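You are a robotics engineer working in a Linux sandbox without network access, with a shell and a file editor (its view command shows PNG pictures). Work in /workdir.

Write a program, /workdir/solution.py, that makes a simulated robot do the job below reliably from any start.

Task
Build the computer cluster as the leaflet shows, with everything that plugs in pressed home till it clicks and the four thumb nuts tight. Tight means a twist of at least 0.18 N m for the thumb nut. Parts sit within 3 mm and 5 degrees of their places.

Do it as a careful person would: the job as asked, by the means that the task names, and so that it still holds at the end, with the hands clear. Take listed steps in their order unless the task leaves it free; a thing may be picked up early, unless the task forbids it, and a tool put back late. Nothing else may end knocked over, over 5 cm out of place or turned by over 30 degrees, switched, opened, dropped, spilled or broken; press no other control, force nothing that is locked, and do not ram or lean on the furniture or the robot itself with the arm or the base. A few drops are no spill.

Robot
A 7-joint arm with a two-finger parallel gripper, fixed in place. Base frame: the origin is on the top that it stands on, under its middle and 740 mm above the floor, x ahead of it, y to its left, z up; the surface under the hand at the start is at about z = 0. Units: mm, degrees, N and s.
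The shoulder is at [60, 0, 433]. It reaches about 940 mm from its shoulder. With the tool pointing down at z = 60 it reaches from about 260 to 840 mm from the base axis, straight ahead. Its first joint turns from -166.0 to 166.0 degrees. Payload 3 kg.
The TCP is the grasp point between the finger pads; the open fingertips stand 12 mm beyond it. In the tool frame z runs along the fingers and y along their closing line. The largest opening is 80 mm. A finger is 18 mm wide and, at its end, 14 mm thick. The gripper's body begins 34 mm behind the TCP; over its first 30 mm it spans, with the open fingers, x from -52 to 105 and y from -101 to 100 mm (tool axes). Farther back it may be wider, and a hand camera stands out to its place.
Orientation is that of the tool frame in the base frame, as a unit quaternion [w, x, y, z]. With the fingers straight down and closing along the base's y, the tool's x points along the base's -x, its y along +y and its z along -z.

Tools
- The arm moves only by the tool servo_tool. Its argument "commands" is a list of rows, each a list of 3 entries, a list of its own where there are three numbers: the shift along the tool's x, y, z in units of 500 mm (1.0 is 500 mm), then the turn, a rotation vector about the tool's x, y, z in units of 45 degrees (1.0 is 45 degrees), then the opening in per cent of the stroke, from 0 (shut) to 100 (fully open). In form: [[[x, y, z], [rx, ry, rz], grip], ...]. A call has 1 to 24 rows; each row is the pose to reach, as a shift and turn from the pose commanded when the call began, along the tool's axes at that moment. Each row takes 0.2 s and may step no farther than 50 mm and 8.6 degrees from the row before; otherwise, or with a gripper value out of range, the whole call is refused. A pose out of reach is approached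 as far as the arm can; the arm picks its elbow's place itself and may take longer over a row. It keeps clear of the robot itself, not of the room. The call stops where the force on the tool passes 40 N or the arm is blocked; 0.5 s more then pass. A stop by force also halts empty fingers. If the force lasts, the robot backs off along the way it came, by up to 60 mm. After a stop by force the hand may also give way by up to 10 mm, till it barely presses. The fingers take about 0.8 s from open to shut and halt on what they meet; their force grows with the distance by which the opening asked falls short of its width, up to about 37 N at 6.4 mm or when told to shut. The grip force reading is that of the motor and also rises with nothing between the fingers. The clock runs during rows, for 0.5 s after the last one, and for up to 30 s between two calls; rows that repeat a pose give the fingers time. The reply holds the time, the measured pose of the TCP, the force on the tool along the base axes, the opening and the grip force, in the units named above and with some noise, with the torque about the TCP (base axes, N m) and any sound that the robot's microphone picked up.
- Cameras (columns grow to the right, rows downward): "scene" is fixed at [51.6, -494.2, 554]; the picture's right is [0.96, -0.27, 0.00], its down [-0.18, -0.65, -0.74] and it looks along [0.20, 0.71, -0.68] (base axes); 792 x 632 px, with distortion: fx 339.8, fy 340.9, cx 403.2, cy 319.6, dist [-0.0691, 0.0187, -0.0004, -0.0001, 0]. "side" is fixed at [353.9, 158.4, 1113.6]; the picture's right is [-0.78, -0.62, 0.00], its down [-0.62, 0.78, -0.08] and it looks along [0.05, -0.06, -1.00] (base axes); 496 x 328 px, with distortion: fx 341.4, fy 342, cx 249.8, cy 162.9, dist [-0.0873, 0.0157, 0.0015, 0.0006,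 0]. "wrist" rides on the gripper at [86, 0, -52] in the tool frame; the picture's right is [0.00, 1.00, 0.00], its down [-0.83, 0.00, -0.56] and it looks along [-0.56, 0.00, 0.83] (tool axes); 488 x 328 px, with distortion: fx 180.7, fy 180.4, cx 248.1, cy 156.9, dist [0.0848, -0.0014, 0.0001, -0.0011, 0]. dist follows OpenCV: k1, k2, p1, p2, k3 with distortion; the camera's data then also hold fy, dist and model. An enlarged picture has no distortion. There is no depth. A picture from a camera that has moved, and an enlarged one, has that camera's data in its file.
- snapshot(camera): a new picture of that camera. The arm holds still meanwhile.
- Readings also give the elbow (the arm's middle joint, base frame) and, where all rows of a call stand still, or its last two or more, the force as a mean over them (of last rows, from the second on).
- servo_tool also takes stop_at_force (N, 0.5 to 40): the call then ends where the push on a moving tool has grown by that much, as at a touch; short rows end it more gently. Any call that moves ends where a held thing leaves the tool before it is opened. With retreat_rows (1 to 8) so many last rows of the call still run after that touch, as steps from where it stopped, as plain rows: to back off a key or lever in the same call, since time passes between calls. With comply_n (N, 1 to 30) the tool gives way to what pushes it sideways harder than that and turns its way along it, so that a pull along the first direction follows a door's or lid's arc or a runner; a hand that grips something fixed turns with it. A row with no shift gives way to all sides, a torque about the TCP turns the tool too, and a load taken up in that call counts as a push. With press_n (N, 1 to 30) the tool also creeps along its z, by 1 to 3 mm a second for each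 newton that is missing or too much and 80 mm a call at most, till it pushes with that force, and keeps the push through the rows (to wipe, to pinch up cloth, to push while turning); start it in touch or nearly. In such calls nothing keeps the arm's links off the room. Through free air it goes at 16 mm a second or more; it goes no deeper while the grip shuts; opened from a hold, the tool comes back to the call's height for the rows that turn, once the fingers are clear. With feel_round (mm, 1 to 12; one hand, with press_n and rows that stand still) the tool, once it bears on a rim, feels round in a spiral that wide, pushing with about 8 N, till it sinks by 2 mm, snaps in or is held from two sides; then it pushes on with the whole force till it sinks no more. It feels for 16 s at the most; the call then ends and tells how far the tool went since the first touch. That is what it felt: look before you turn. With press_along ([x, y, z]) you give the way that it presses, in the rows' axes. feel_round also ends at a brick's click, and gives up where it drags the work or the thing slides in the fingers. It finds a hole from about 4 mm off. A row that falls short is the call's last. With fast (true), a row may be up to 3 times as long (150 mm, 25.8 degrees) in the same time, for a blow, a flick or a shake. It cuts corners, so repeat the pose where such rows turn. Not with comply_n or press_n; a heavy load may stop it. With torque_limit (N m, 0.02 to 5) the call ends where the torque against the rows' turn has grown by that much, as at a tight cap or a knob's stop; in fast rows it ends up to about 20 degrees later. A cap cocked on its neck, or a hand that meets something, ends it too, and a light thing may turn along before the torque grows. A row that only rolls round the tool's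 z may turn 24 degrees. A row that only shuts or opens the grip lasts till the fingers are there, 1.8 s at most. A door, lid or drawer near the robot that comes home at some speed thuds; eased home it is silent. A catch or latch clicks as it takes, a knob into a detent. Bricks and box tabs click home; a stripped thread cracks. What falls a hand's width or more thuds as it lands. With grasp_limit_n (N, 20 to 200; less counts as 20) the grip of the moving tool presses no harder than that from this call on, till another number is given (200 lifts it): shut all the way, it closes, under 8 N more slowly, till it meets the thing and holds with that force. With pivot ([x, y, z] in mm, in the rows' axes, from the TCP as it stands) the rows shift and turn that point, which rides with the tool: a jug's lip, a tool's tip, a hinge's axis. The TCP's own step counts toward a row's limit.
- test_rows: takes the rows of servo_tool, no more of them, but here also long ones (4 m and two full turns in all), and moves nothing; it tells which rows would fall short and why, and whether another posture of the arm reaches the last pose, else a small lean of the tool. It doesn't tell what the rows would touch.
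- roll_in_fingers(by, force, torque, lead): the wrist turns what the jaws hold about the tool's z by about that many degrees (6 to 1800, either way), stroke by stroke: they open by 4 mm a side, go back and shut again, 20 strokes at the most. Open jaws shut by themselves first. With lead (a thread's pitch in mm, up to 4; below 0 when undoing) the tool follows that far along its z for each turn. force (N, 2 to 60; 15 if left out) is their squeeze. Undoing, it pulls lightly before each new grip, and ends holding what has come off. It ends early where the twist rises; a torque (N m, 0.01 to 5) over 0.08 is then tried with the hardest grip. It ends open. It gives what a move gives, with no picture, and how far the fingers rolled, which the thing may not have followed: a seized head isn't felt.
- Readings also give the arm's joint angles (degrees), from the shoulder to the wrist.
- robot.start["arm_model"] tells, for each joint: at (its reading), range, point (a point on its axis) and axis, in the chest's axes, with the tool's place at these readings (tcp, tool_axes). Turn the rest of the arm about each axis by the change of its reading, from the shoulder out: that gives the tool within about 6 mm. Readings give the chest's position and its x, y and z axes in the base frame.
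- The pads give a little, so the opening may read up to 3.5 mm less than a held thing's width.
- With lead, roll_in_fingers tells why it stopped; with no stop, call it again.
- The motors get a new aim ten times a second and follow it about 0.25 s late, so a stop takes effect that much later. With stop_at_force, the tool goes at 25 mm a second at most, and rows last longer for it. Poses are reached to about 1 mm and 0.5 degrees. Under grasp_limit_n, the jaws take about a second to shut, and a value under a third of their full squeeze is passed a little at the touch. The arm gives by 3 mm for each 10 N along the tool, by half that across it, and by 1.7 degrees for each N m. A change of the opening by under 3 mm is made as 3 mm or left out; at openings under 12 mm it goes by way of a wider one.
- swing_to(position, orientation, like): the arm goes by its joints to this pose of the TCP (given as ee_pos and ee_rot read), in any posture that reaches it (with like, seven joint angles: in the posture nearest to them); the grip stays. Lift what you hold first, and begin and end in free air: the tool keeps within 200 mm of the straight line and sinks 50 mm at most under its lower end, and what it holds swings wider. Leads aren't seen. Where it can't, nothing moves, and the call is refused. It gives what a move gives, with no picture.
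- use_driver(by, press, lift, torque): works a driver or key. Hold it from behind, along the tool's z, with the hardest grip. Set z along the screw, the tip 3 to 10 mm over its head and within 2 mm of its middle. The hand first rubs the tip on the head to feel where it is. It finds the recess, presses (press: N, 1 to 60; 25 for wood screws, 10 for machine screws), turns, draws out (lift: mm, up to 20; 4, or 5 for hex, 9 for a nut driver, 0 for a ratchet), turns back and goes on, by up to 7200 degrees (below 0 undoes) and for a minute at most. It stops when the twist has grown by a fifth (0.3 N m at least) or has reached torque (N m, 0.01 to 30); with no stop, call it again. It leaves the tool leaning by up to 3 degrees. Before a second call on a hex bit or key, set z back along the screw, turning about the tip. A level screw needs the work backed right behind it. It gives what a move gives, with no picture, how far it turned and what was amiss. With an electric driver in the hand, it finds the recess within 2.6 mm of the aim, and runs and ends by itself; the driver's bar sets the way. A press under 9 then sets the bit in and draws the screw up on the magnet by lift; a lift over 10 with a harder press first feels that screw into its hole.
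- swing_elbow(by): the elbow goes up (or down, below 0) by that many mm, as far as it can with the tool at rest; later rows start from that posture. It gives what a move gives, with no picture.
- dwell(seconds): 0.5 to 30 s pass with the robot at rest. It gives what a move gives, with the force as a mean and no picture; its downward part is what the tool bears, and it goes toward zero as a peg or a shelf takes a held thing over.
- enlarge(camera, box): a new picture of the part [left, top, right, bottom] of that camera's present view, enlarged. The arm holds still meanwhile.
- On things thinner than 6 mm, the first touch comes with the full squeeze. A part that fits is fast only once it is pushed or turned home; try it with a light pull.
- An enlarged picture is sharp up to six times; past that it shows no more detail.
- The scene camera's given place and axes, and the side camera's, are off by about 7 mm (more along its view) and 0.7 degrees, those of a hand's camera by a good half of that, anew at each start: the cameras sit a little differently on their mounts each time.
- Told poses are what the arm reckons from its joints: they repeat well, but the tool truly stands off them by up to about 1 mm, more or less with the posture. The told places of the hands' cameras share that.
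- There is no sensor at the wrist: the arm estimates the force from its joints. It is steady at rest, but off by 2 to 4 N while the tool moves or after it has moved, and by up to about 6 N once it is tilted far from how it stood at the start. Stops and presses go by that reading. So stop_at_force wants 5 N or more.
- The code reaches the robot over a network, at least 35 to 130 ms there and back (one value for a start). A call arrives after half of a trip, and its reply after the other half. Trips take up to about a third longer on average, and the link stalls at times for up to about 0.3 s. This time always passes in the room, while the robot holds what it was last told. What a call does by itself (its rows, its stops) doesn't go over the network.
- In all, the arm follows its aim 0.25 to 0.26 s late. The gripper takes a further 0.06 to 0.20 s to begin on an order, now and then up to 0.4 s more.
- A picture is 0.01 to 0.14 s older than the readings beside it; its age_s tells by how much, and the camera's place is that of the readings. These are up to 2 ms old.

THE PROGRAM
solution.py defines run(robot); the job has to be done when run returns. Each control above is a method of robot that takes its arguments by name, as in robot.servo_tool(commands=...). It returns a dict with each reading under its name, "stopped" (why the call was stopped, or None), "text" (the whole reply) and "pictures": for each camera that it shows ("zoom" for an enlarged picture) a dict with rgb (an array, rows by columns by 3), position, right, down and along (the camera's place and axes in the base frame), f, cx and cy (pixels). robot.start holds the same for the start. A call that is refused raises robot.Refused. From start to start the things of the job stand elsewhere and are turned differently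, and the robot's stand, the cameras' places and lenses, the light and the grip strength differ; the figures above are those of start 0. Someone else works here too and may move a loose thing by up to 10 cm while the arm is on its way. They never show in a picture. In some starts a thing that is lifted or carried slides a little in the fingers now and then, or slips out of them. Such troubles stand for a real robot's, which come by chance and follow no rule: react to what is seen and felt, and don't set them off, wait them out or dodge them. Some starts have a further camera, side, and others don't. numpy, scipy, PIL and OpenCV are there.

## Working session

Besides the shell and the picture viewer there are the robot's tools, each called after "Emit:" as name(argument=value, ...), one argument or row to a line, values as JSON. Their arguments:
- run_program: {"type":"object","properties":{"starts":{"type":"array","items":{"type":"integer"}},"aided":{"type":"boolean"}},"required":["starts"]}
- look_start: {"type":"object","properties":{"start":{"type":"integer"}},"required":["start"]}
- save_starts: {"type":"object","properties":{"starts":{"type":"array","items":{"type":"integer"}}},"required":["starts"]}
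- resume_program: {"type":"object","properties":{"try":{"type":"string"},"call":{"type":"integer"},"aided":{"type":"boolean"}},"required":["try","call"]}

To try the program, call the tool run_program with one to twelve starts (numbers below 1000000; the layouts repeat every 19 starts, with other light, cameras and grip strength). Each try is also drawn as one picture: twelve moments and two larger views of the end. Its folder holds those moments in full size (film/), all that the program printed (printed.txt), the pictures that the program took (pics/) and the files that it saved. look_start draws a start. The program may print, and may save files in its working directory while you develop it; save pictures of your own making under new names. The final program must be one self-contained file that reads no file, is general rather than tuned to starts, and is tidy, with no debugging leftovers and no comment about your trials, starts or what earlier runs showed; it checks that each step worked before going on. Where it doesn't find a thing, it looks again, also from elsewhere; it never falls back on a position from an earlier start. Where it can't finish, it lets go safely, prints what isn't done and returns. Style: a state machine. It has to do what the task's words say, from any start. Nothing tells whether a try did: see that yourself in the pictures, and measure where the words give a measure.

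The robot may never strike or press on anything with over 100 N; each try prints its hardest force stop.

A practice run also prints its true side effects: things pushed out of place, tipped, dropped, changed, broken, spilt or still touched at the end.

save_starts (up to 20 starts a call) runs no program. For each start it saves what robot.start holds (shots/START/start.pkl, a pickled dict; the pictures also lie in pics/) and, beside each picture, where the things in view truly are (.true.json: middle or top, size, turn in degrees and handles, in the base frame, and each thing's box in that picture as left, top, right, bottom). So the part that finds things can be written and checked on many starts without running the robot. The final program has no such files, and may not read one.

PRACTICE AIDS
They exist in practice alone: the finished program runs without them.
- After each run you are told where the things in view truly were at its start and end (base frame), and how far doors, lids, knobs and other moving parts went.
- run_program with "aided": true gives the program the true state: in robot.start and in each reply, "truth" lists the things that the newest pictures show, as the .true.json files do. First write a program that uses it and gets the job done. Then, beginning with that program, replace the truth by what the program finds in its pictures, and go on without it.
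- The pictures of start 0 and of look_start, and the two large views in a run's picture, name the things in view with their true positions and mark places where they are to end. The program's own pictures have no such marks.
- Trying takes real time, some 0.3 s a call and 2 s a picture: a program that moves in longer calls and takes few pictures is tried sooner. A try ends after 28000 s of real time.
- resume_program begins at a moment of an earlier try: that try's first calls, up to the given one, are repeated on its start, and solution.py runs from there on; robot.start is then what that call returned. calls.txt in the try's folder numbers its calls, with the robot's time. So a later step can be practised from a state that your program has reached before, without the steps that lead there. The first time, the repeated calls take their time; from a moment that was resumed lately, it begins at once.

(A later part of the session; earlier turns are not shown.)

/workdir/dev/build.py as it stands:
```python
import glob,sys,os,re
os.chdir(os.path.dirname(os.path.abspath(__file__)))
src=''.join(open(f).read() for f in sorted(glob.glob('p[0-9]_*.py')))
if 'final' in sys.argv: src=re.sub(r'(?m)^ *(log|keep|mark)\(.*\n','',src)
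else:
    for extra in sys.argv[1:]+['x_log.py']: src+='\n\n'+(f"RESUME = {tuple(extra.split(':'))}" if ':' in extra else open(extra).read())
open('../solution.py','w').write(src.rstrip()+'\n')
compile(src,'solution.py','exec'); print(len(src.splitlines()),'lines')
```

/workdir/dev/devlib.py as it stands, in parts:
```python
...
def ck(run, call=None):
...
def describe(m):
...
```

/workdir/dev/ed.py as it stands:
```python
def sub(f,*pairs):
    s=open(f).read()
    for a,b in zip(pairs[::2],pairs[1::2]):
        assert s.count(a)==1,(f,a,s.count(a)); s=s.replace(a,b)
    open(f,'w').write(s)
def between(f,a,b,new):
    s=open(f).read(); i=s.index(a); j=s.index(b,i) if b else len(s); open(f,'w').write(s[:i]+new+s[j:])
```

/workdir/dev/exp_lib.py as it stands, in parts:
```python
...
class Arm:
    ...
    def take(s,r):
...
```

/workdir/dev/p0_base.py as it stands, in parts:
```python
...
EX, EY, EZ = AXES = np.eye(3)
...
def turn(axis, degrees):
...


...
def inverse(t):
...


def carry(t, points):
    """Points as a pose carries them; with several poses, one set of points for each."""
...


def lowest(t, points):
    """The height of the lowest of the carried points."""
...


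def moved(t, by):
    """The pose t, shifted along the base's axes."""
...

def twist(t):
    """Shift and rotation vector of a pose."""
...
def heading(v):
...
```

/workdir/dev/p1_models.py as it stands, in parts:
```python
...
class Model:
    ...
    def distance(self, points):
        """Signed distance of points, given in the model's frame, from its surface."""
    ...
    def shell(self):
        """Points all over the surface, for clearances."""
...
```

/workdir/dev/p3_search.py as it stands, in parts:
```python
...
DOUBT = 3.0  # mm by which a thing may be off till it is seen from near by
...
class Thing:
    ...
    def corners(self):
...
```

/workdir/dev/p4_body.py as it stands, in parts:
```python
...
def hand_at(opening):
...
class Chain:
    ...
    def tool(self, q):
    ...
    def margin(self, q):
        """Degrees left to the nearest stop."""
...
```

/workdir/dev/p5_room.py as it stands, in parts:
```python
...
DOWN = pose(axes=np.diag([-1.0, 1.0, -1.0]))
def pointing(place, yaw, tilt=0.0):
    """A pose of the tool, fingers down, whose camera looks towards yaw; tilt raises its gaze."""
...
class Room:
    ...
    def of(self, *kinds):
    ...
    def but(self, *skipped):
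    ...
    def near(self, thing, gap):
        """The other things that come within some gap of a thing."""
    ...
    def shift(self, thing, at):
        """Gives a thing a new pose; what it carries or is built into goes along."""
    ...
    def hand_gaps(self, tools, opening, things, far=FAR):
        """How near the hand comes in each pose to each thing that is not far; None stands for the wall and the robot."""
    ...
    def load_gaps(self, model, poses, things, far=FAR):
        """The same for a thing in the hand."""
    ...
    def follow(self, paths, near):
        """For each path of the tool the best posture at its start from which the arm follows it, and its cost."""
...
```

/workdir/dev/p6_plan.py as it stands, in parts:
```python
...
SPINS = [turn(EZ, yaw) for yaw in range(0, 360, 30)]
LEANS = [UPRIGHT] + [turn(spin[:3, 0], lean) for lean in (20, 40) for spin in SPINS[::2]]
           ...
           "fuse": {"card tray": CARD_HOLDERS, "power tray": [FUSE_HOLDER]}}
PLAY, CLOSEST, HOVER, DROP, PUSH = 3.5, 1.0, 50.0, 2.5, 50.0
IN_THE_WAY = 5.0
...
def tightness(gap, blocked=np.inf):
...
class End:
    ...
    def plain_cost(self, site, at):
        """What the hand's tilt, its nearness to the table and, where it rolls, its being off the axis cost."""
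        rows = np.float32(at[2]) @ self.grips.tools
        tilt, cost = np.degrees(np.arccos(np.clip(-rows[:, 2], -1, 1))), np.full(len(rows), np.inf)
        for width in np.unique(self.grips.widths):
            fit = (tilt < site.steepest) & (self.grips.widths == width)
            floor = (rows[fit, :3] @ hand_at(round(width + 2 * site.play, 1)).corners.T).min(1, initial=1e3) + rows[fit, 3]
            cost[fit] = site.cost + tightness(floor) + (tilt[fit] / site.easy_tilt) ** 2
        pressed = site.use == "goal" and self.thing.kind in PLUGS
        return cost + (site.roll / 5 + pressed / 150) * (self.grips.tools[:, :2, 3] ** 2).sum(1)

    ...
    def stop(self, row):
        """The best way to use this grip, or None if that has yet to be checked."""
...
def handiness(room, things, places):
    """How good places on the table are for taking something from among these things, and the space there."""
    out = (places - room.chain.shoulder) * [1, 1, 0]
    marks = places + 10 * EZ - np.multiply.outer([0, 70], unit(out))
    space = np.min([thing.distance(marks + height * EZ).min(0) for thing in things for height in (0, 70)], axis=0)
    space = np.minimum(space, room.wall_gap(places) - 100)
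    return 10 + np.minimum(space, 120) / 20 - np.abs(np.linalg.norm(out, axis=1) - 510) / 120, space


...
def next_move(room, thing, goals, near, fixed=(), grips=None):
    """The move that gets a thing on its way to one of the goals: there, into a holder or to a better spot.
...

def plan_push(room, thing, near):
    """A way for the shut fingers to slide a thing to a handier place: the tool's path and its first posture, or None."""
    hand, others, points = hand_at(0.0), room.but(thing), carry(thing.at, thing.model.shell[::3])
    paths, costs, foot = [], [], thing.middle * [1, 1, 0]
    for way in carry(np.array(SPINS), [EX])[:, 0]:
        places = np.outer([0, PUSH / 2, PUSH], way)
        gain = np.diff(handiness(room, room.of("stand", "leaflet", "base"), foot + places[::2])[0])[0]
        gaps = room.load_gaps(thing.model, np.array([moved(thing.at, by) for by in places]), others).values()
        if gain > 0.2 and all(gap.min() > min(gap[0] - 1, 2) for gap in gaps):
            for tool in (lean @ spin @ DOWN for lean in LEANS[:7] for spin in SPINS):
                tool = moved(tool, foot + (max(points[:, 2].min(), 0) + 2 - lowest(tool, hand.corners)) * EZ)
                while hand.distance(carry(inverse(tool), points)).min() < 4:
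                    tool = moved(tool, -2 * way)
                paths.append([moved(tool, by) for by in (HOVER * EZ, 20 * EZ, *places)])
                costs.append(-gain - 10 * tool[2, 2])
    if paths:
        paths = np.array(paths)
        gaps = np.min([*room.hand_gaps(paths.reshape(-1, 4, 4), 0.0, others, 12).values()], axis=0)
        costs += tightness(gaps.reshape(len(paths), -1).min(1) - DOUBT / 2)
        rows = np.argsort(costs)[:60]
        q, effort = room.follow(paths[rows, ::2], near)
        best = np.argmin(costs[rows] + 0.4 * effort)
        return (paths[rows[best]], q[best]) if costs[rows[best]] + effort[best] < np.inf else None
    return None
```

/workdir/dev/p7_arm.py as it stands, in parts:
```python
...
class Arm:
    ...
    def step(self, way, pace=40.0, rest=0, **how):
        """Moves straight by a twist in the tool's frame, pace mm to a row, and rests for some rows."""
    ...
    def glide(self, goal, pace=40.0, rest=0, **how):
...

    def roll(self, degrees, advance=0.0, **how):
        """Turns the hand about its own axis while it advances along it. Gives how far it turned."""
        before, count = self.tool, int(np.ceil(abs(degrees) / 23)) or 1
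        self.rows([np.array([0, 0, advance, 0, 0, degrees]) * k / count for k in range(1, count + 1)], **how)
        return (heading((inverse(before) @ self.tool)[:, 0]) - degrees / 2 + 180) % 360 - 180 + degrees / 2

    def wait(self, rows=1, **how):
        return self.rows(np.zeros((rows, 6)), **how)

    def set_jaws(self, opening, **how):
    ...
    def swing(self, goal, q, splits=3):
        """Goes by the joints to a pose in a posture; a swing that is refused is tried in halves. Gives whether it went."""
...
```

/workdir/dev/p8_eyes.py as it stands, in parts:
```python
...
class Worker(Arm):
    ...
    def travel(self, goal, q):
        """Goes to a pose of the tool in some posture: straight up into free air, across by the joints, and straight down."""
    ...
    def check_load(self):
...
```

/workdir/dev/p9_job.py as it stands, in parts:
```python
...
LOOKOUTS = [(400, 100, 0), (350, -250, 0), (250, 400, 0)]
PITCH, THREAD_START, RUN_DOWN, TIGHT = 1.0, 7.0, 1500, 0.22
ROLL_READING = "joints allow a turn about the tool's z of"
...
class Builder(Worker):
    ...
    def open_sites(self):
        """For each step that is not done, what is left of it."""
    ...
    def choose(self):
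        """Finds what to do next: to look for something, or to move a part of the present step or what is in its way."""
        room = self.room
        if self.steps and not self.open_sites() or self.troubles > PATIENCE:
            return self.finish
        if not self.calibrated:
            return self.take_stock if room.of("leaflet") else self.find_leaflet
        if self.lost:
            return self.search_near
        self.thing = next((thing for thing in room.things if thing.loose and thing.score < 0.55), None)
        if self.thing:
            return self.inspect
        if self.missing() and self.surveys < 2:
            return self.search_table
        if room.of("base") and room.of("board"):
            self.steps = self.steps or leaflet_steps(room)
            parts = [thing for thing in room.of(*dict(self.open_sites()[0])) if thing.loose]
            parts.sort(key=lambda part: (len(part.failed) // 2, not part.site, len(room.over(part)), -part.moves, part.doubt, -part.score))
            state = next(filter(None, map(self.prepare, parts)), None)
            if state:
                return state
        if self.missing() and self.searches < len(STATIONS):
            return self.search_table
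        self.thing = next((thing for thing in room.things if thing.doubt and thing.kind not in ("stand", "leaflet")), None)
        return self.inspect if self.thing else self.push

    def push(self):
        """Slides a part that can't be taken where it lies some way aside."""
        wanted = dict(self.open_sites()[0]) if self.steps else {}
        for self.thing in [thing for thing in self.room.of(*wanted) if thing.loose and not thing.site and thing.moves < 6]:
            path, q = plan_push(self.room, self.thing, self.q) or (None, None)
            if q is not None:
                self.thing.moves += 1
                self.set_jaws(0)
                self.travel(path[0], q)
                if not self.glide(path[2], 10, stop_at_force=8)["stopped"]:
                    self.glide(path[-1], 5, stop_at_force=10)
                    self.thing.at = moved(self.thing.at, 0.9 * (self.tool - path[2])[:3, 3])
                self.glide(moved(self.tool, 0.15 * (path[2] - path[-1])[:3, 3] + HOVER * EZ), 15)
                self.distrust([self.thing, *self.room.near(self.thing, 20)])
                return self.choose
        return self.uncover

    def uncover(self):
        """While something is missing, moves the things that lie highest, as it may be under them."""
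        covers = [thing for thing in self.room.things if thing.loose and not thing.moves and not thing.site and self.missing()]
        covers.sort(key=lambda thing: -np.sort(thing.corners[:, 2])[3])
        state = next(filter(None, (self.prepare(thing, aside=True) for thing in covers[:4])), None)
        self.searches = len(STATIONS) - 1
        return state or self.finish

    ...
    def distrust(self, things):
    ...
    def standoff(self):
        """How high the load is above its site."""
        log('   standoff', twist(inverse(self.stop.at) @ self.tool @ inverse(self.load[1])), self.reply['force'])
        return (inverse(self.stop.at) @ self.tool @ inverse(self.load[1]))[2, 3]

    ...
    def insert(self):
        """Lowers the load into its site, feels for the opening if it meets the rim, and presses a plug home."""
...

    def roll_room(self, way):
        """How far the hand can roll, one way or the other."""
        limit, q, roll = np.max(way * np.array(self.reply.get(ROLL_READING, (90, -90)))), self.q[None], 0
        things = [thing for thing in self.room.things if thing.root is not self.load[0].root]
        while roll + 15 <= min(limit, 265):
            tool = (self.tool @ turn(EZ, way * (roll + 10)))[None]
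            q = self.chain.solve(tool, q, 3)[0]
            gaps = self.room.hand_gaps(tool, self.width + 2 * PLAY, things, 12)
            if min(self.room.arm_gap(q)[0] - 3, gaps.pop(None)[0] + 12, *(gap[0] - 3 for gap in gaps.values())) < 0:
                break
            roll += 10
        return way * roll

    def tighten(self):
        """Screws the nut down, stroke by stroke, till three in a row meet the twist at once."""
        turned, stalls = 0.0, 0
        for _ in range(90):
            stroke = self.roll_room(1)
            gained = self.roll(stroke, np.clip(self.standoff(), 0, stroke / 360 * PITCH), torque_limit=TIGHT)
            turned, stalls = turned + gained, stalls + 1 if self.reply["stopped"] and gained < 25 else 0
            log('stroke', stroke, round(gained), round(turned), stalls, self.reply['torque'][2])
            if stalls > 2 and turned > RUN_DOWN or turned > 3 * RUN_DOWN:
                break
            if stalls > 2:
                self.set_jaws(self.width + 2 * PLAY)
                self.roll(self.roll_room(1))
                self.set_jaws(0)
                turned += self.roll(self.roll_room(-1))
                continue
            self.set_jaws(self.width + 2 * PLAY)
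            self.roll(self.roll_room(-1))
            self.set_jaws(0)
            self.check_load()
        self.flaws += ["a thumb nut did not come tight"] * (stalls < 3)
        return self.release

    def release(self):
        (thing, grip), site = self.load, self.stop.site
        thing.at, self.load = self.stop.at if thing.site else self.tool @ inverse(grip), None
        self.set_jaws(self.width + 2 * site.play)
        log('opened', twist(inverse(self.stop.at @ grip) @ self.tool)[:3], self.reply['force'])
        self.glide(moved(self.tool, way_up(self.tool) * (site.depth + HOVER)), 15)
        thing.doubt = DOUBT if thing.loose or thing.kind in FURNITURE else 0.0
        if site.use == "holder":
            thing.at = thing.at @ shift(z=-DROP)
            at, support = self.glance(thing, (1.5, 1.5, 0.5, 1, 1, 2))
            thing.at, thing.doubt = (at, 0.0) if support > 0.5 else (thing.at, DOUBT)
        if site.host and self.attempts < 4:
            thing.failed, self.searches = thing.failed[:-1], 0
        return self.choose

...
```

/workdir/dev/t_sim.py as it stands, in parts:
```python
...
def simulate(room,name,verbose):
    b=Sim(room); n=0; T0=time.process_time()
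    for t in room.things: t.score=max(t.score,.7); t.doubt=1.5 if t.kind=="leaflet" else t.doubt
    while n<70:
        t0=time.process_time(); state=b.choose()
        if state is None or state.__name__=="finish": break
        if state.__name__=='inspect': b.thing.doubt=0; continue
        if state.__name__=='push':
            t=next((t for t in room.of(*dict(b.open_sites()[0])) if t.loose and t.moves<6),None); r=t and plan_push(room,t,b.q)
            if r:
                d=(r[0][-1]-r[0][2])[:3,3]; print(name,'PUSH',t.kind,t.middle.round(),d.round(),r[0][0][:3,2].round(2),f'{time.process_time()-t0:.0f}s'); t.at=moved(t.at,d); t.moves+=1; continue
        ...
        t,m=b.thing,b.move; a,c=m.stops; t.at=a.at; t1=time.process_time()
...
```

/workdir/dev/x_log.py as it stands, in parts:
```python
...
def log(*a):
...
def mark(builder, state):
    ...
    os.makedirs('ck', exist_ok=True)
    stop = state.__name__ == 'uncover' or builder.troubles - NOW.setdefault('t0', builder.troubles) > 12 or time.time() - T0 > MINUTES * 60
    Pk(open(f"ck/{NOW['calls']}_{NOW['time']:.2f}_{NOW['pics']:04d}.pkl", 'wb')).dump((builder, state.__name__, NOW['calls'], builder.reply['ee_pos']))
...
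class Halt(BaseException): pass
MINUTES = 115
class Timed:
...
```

```bash
cd /workdir/dev; cat > /tmp/e1.py <<'E'
from ed import *
between('p9_job.py', "    def roll_room(", "    def release(", '''    def roll_room(self, way):
        """How far the last joint alone can roll the hand, one way or the other."""
        rolls, told = np.arange(5, 330, 5), np.max(way * np.array(self.reply.get(ROLL_READING, (90, -90))))
        q = self.q + way * np.outer(rolls, LAST_JOINT)
        things = [thing for thing in self.room.things if thing.root is not self.load[0].root]
        gaps = self.room.hand_gaps(self.chain.tool(q), self.width + 2 * PLAY, things, 12)
        free = np.min([gaps.pop(None) + 15, self.chain.margin(q), told - rolls, *gaps.values()], axis=0) >= 3
        return way * rolls[free.cumprod() > 0].max(initial=5)

    def tighten(self):
        """Runs the nut down by strokes of the last joint, and turns on till three strokes in a row meet the twist at once."""
        def twirl(roll, turned):
            if not self.swing(axis @ turn(EZ, roll) @ shift(z=min(turned / 360 * PITCH, height)), q + roll * LAST_JOINT, 0):
                ends[int(roll > 0)] *= 0.8

        q, height, ends, turned, stalls = self.q, self.standoff(), [self.roll_room(-1), self.roll_room(1)], 0.0, 0
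        axis = pointing(np.r_[(self.tool @ inverse(self.load[1]))[:2, 3], self.tool[2, 3]], heading(-self.tool[:, 0]))
        log('ends', ends, self.reply.get(ROLL_READING))
        for _ in range(90):
            roll = self.q[6] - q[6]
            if turned < RUN_DOWN - 5:
                stroke = min(ends[1] - roll, RUN_DOWN - turned)
                twirl(roll + stroke, turned + stroke)
                gained = self.q[6] - q[6] - roll
            else:
                gained = self.roll(min(ends[1] - roll, 60), torque_limit=TIGHT)
                stalls = stalls + 1 if self.reply["stopped"] and gained < 20 else 0
            turned += gained
            log('stroke', round(gained), round(turned), stalls, self.reply['torque'][2], self.reply['force'], self.tool[:3, 3] - axis[:3, 3])
            if stalls > 2 or turned > 1.5 * RUN_DOWN:
                break
            self.set_jaws(self.width + 2 * PLAY)
            twirl(max(ends[0], min(-60, ends[1] - RUN_DOWN + turned)), turned)
            self.set_jaws(0)
            self.check_load()
        self.flaws += ["a thumb nut did not come tight"] * (stalls < 3)
        return self.release

''')
sub('p9_job.py', "PITCH, THREAD_START, RUN_DOWN, TIGHT = 1.0, 7.0, 1500, 0.22", "PITCH, THREAD_START, RUN_DOWN, TIGHT = 1.0, 7.0, 2250, 0.2\nLAST_JOINT = np.eye(7)[6]",
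'''        log('   standoff', twist(inverse(self.stop.at) @ self.tool @ inverse(self.load[1])), self.reply['force'])
''','''        log('   standoff', twist(inverse(self.stop.at) @ self.tool @ inverse(self.load[1]))[:3], self.reply['force'])
''')
between('p7_arm.py', "    def roll(self", "    def wait(", '''    def roll(self, degrees, **how):
        """Turns the hand about its own axis. Gives how far it turned."""
        before = self.tool
        self.step(np.r_[np.zeros(5), degrees], **how)
        return heading((inverse(before) @ self.tool)[:, 0])

''')
E
PYTHONPATH=. python3 /tmp/e1.py; grep -n "\.roll(" p*.py
```

```text
p6_plan.py:57:        frame, half = pose(block.middle, np.roll(AXES, axis - 1, 0)), np.roll(block.half, 1 - axis)
p9_job.py:382:                gained = self.roll(min(ends[1] - roll, 60), torque_limit=TIGHT)
```

```bash
cd /workdir/dev; cat > /tmp/e1.py <<'E'
from ed import *
between('p6_plan.py', "def plan_push(", None, '''def plan_push(room, thing, near):
    """A way for the shut fingers to slide a thing to a handier place: the tool's path and its first posture, or None."""
    hand, others, points = hand_at(0.0), room.but(thing), carry(thing.at, thing.model.shell[::3])
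    paths, costs, foot = [], [], thing.middle * [1, 1, 0]
    for way in carry(np.array(SPINS), [EX])[:, 0]:
        places = np.outer(np.linspace(0, PUSH, 11), way)
        gaps = room.load_gaps(thing.model, np.array([moved(thing.at, by) for by in places]), others).values()
        end = places[np.all([gap > min(gap[0] - 1, 2) for gap in gaps], axis=0).cumprod().sum() - 1]
        gain = np.diff(handiness(room, room.of("stand", "leaflet", "base"), foot + [0 * end, end])[0])[0]
        for tool in (lean @ spin @ DOWN for lean in LEANS for spin in SPINS if gain > 0.2):
            tool = moved(tool, foot + (max(points[:, 2].min(), 0) + 2 - lowest(tool, hand.corners)) * EZ)
            while hand.distance(carry(inverse(tool), points)).min() < 4:
                tool = moved(tool, -2 * way)
            paths.append([moved(tool, by) for by in (HOVER * EZ, 20 * EZ, 0 * end, end / 2, end)])
            costs.append(-gain - 10 * tool[2, 2] * (-1) ** 2)
    for rows in np.array_split(np.argsort(costs), 1 + len(costs) // 30) if costs else []:
        some = np.array(paths)[rows]
        gaps = np.min([*room.hand_gaps(some.reshape(-1, 4, 4), 0.0, others, 12).values()], axis=0).reshape(len(some), -1)
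        q, effort = room.follow(some[:, ::2], near)
        total = np.take(costs, rows) + tightness(gaps.min(1) - DOUBT / 2) + 0.4 * effort
        if total.min() < np.inf:
            return some[total.argmin()], q[total.argmin()]
    return None


''')
sub('p6_plan.py', "-gain - 10 * tool[2, 2] * (-1) ** 2", "10 * tool[2, 2] - gain")
E
PYTHONPATH=. python3 /tmp/e1.py; cat > t_p4.py <<'E'
from devlib import *
import resource
mem=lambda: resource.getrusage(0).ru_maxrss//1000
b=ck('023_start4'); room=b.room; t,=room.of('purple'); goals=[s for k,s in b.open_sites()[0]]
for i in range(3):
    t0=time.time(); r=plan_push(room,t,b.q); print(r and ((r[0][-1]-r[0][2])[:3,3],r[0][2][:3,2:].T,r[1]),mem(),time.time()-t0)
    if not r: break
    t.at=moved(t.at,(r[0][-1]-r[0][2])[:3,3]); t.moves+=1; m=next_move(room,t,goals,b.q); print(m and describe(m))
    if m: break
E
python3 t_p4.py
```

```text
(array([43.3, 25. ,  0. ]), array([[  0.3 ,   0.17,  -0.94],
       [487.37, 647.16,  18.81]]), array([  51.03,   66.97,    7.22,   72.61,  -34.44,   25.82, -187.88])) 169 11.681642770767212
None
None 169 5.415428400039673
```

```bash
cd /workdir/dev; cat > /tmp/e1.py <<'E'
from ed import *
sub('p6_plan.py', '''    return 10 + np.minimum(space, 120) / 20 - np.abs(np.linalg.norm(out, axis=1) - 510) / 120, space''',
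'''    reach = np.linalg.norm(out, axis=1)
    return 10 + np.minimum(space, 120) / 20 - np.abs(reach - 510) / 120 - (reach - 740).clip(0) / 12, space''')
E
PYTHONPATH=. python3 /tmp/e1.py; python3 t_p4.py; python3 - <<'E'
import sys; sys.path.insert(0,'/workdir/dev')
from devlib import *
b=ck('023_start4'); room=b.room; t,=room.of('purple'); foot=t.middle*[1,1,0]; others=room.but(t)
for way in carry(np.array(SPINS), [EX])[:, 0]:
    places = np.outer(np.linspace(0, PUSH, 11), way)
    g = room.load_gaps(t.model, np.array([moved(t.at, by) for by in places]), others); gaps=g.values()
    end = places[np.all([gap > min(gap[0] - 1, 2) for gap in gaps], axis=0).cumprod().sum() - 1]
    print(end, np.diff(handiness(room, room.of("stand", "leaflet", "base"), foot + [0 * end, end])[0]))
print({k and k.kind:v[0] for k,v in g.items()})
E
```

```text
None 152 23.080326795578003
[50.  0.  0.] [-3.18]
[43.3 25.   0. ] [-3.51]
[25.  43.3  0. ] [-3.03]
[ 0. 50.  0.] [-1.76]
[-25.   43.3   0. ] [0.22]
[-30.31  17.5    0.  ] [1.77]
[-30.   0.   0.] [2.68]
[-30.31 -17.5    0.  ] [3.83]
[-25.  -43.3   0. ] [4.76]
[ -0. -50.   0.] [3.28]
[ 25.  -43.3   0. ] [0.3]
[ 43.3 -25.    0. ] [-2.24]
{None: np.float64(30.0), 'leaflet': np.float64(30.0), 'drive': np.float64(30.0)}
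```

```bash
cd /workdir/dev; cat > /tmp/e1.py <<'E'
from ed import *
between('p6_plan.py', "def plan_push(", None, '''def plan_drag(room, thing, near):
    """A way for the shut fingertips to bear on a thing and drag it to a handier place: their path and posture, or None."""
    others, foot, ends = room.but(thing), thing.middle * [1, 1, 0], []
    for way in carry(np.array(SPINS), [EX])[:, 0]:
        places = np.outer(np.linspace(0, DRAG, 13), way)
        gaps = room.load_gaps(thing.model, np.array([moved(thing.at, by) for by in places]), others).values()
        ends.append(places[np.all([gap > min(gap[0] - 1, 2) for gap in gaps], axis=0).cumprod().sum() - 1])
    worth = handiness(room, room.of("stand", "leaflet", "base"), foot + [0 * EZ, *ends])[0]
    top, tools = foot + thing.corners[:, 2].max() * EZ, []
    for tool in (turn(spin[:3, 0], lean) @ roll @ DOWN for lean in (0, 12, 22, 32) for spin in SPINS[:1 + 11 * lean] for roll in SPINS):
        tips = carry(tool, hand_at(0.0).corners)
        tools.append(moved(tool, top - tips[tips[:, 2] < tips[:, 2].min() + 1].mean(0)))
    for k in np.argsort(-worth[1:])[:min(4, (worth > worth[0] + 0.2).sum())]:
        for some in np.array_split(tools, len(tools) // 36):
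            paths = np.array([[moved(tool, by) for by in (HOVER * EZ, 20 * EZ, 0 * EZ, ends[k] / 2, ends[k])] for tool in some])
            gaps = np.min([*room.hand_gaps(paths.reshape(-1, 4, 4), 0.0, others, 12).values()], axis=0).reshape(len(some), -1)
            q, effort = room.follow(paths[:, ::2], near)
            cost = tightness(gaps.min(1) - DOUBT / 2) + 0.4 * effort
            if cost.min() < np.inf:
                return paths[cost.argmin()], q[cost.argmin()]
    return None


''')
sub('p6_plan.py', "DROP, PUSH = 3.5, 1.0, 50.0, 2.5, 50.0", "DROP, DRAG = 3.5, 1.0, 50.0, 2.5, 70.0")
sub('p9_job.py', "else self.push\n", "else self.drag\n")
between('p9_job.py', "    def push(self):", "    def uncover(self):", '''    def drag(self):
        """Drags a part that can't be taken where it lies some way aside."""
        wanted = dict(self.open_sites()[0]) if self.steps else {}
        for self.thing in [thing for thing in self.room.of(*wanted) if thing.loose and not thing.site and thing.moves < 6]:
            path, q = plan_drag(self.room, self.thing, self.q) or (None, None)
            if q is not None:
                log('DRAG', self.thing.kind, path[2][:3, 2:].T, (path[-1] - path[2])[:3, 3])
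                self.thing.moves += 1
                self.set_jaws(0)
                self.travel(path[0], q)
                if not self.glide(moved(path[2], 3 * EZ), 10, stop_at_force=8)["stopped"]:
                    down = (-self.tool[2, :3]).tolist()
                    self.wait(8, press_n=8, press_along=down)
                    self.glide(moved(self.tool, (path[-1] - path[2])[:3, 3]), 5, press_n=8, press_along=down)
                    self.thing.at = moved(self.thing.at, (self.tool - path[2])[:3, 3] * [1, 1, 0])
                self.glide(moved(self.tool, HOVER * EZ), 15)
                self.distrust([self.thing, *self.room.near(self.thing, 20)])
                return self.choose
        return self.uncover

''')
E
PYTHONPATH=. python3 /tmp/e1.py; sed -i 's/plan_push/plan_drag/' t_p4.py t_sim.py; sed -i "s/=='push'/=='drag'/" t_sim.py; python3 t_p4.py; python3 t_sim.py q 12 | grep -E "PUSH|STUCK|moves"
```

```text
(array([-29.17, -50.52,   0.  ]), array([[  0.32,   0.19,  -0.93],
       [542.03, 677.52,  32.53]]), array([ 64.01,  78.85, -15.66,  50.47,   6.4 ,  32.48,  88.62])) 145 4.635583877563477
11.8 w44 tcp[17  0 29] -> holder -25° [518. 613.   3.] 65° [429. 697.  16.]
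12 PUSH fuse [ 609. -211.    2.] [-35. -61.   0.] [ 0.    0.21 -0.98] 2s
12 moves 34 staged 5 79s
```

```bash
cd /workdir/dev; cat > /tmp/e1.py <<'E'
from ed import *
sub('p6_plan.py', "pressed / 150", "pressed / 70")
sub('x_log.py', "MINUTES = 115", "MINUTES = 105", "state.__name__ == 'uncover' or ", "")
E
PYTHONPATH=. python3 /tmp/e1.py; python3 build.py; python3 -m pyflakes ../solution.py 2>&1 | head; free -m; ps aux --sort=-rss | head -4 | cut -c1-150
cat > t_nut.py <<'E'
from devlib import *
b=ck('023_start14',1905); print(b.q,b.roll_room(-1),b.roll_room(1),b.reply.get(ROLL_READING))
b=ck('023_start14',1813); print(b.q,b.roll_room(-1),b.roll_room(1),b.reply.get(ROLL_READING))
axis = pointing(np.r_[(b.tool @ inverse(b.load[1]))[:2, 3], b.tool[2, 3]], heading(-b.tool[:, 0])); print(twist(inverse(b.tool)@axis))
print(twist(inverse(b.chain.tool(b.q))@b.chain.tool(b.q+30*LAST_JOINT)))
b=ck('023_start9',1690); print(b.q,b.roll_room(-1),b.roll_room(1),b.reply.get(ROLL_READING))
E
python3 t_nut.py
```

```text
2384 lines
python3.13: No module named pyflakes
               total        used        free      shared  buff/cache   available
Mem:            3984         415        3451          13         392        3568
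Swap:              0           0           0
USER       PID %CPU %MEM    VSZ   RSS TTY      STAT START   TIME COMMAND
root         1  0.7  0.3  67688 14452 ?        S<Ll 06:44   4:23 /process_api --firecracker-init --addr 0.0.0.0:2024 --max-ws-buffer-size 32768 --bloc
agent      445  0.0  0.1   6172  5216 ?        Ss   06:44   0:01 bash /dev/fd/3
[ 12.7  20.8 -10.8 164.2 144.4   6.4  37.6] -25 65 [70.0, -30.0]
[  -7.7   25.7  -16.5  150.6 -122.6   -8.5  -50. ] -155 165 [200.0, -200.0]
[ 0.11 -0.08  0.   -0.11  0.03 -0.  ]
[ 0.01 -0.01  0.   -0.    0.   30.  ]
[ -42.8   21.     8.4  163.4 -144.5    5.5  -70.5] -25 65 [70.0, -30.0]
```

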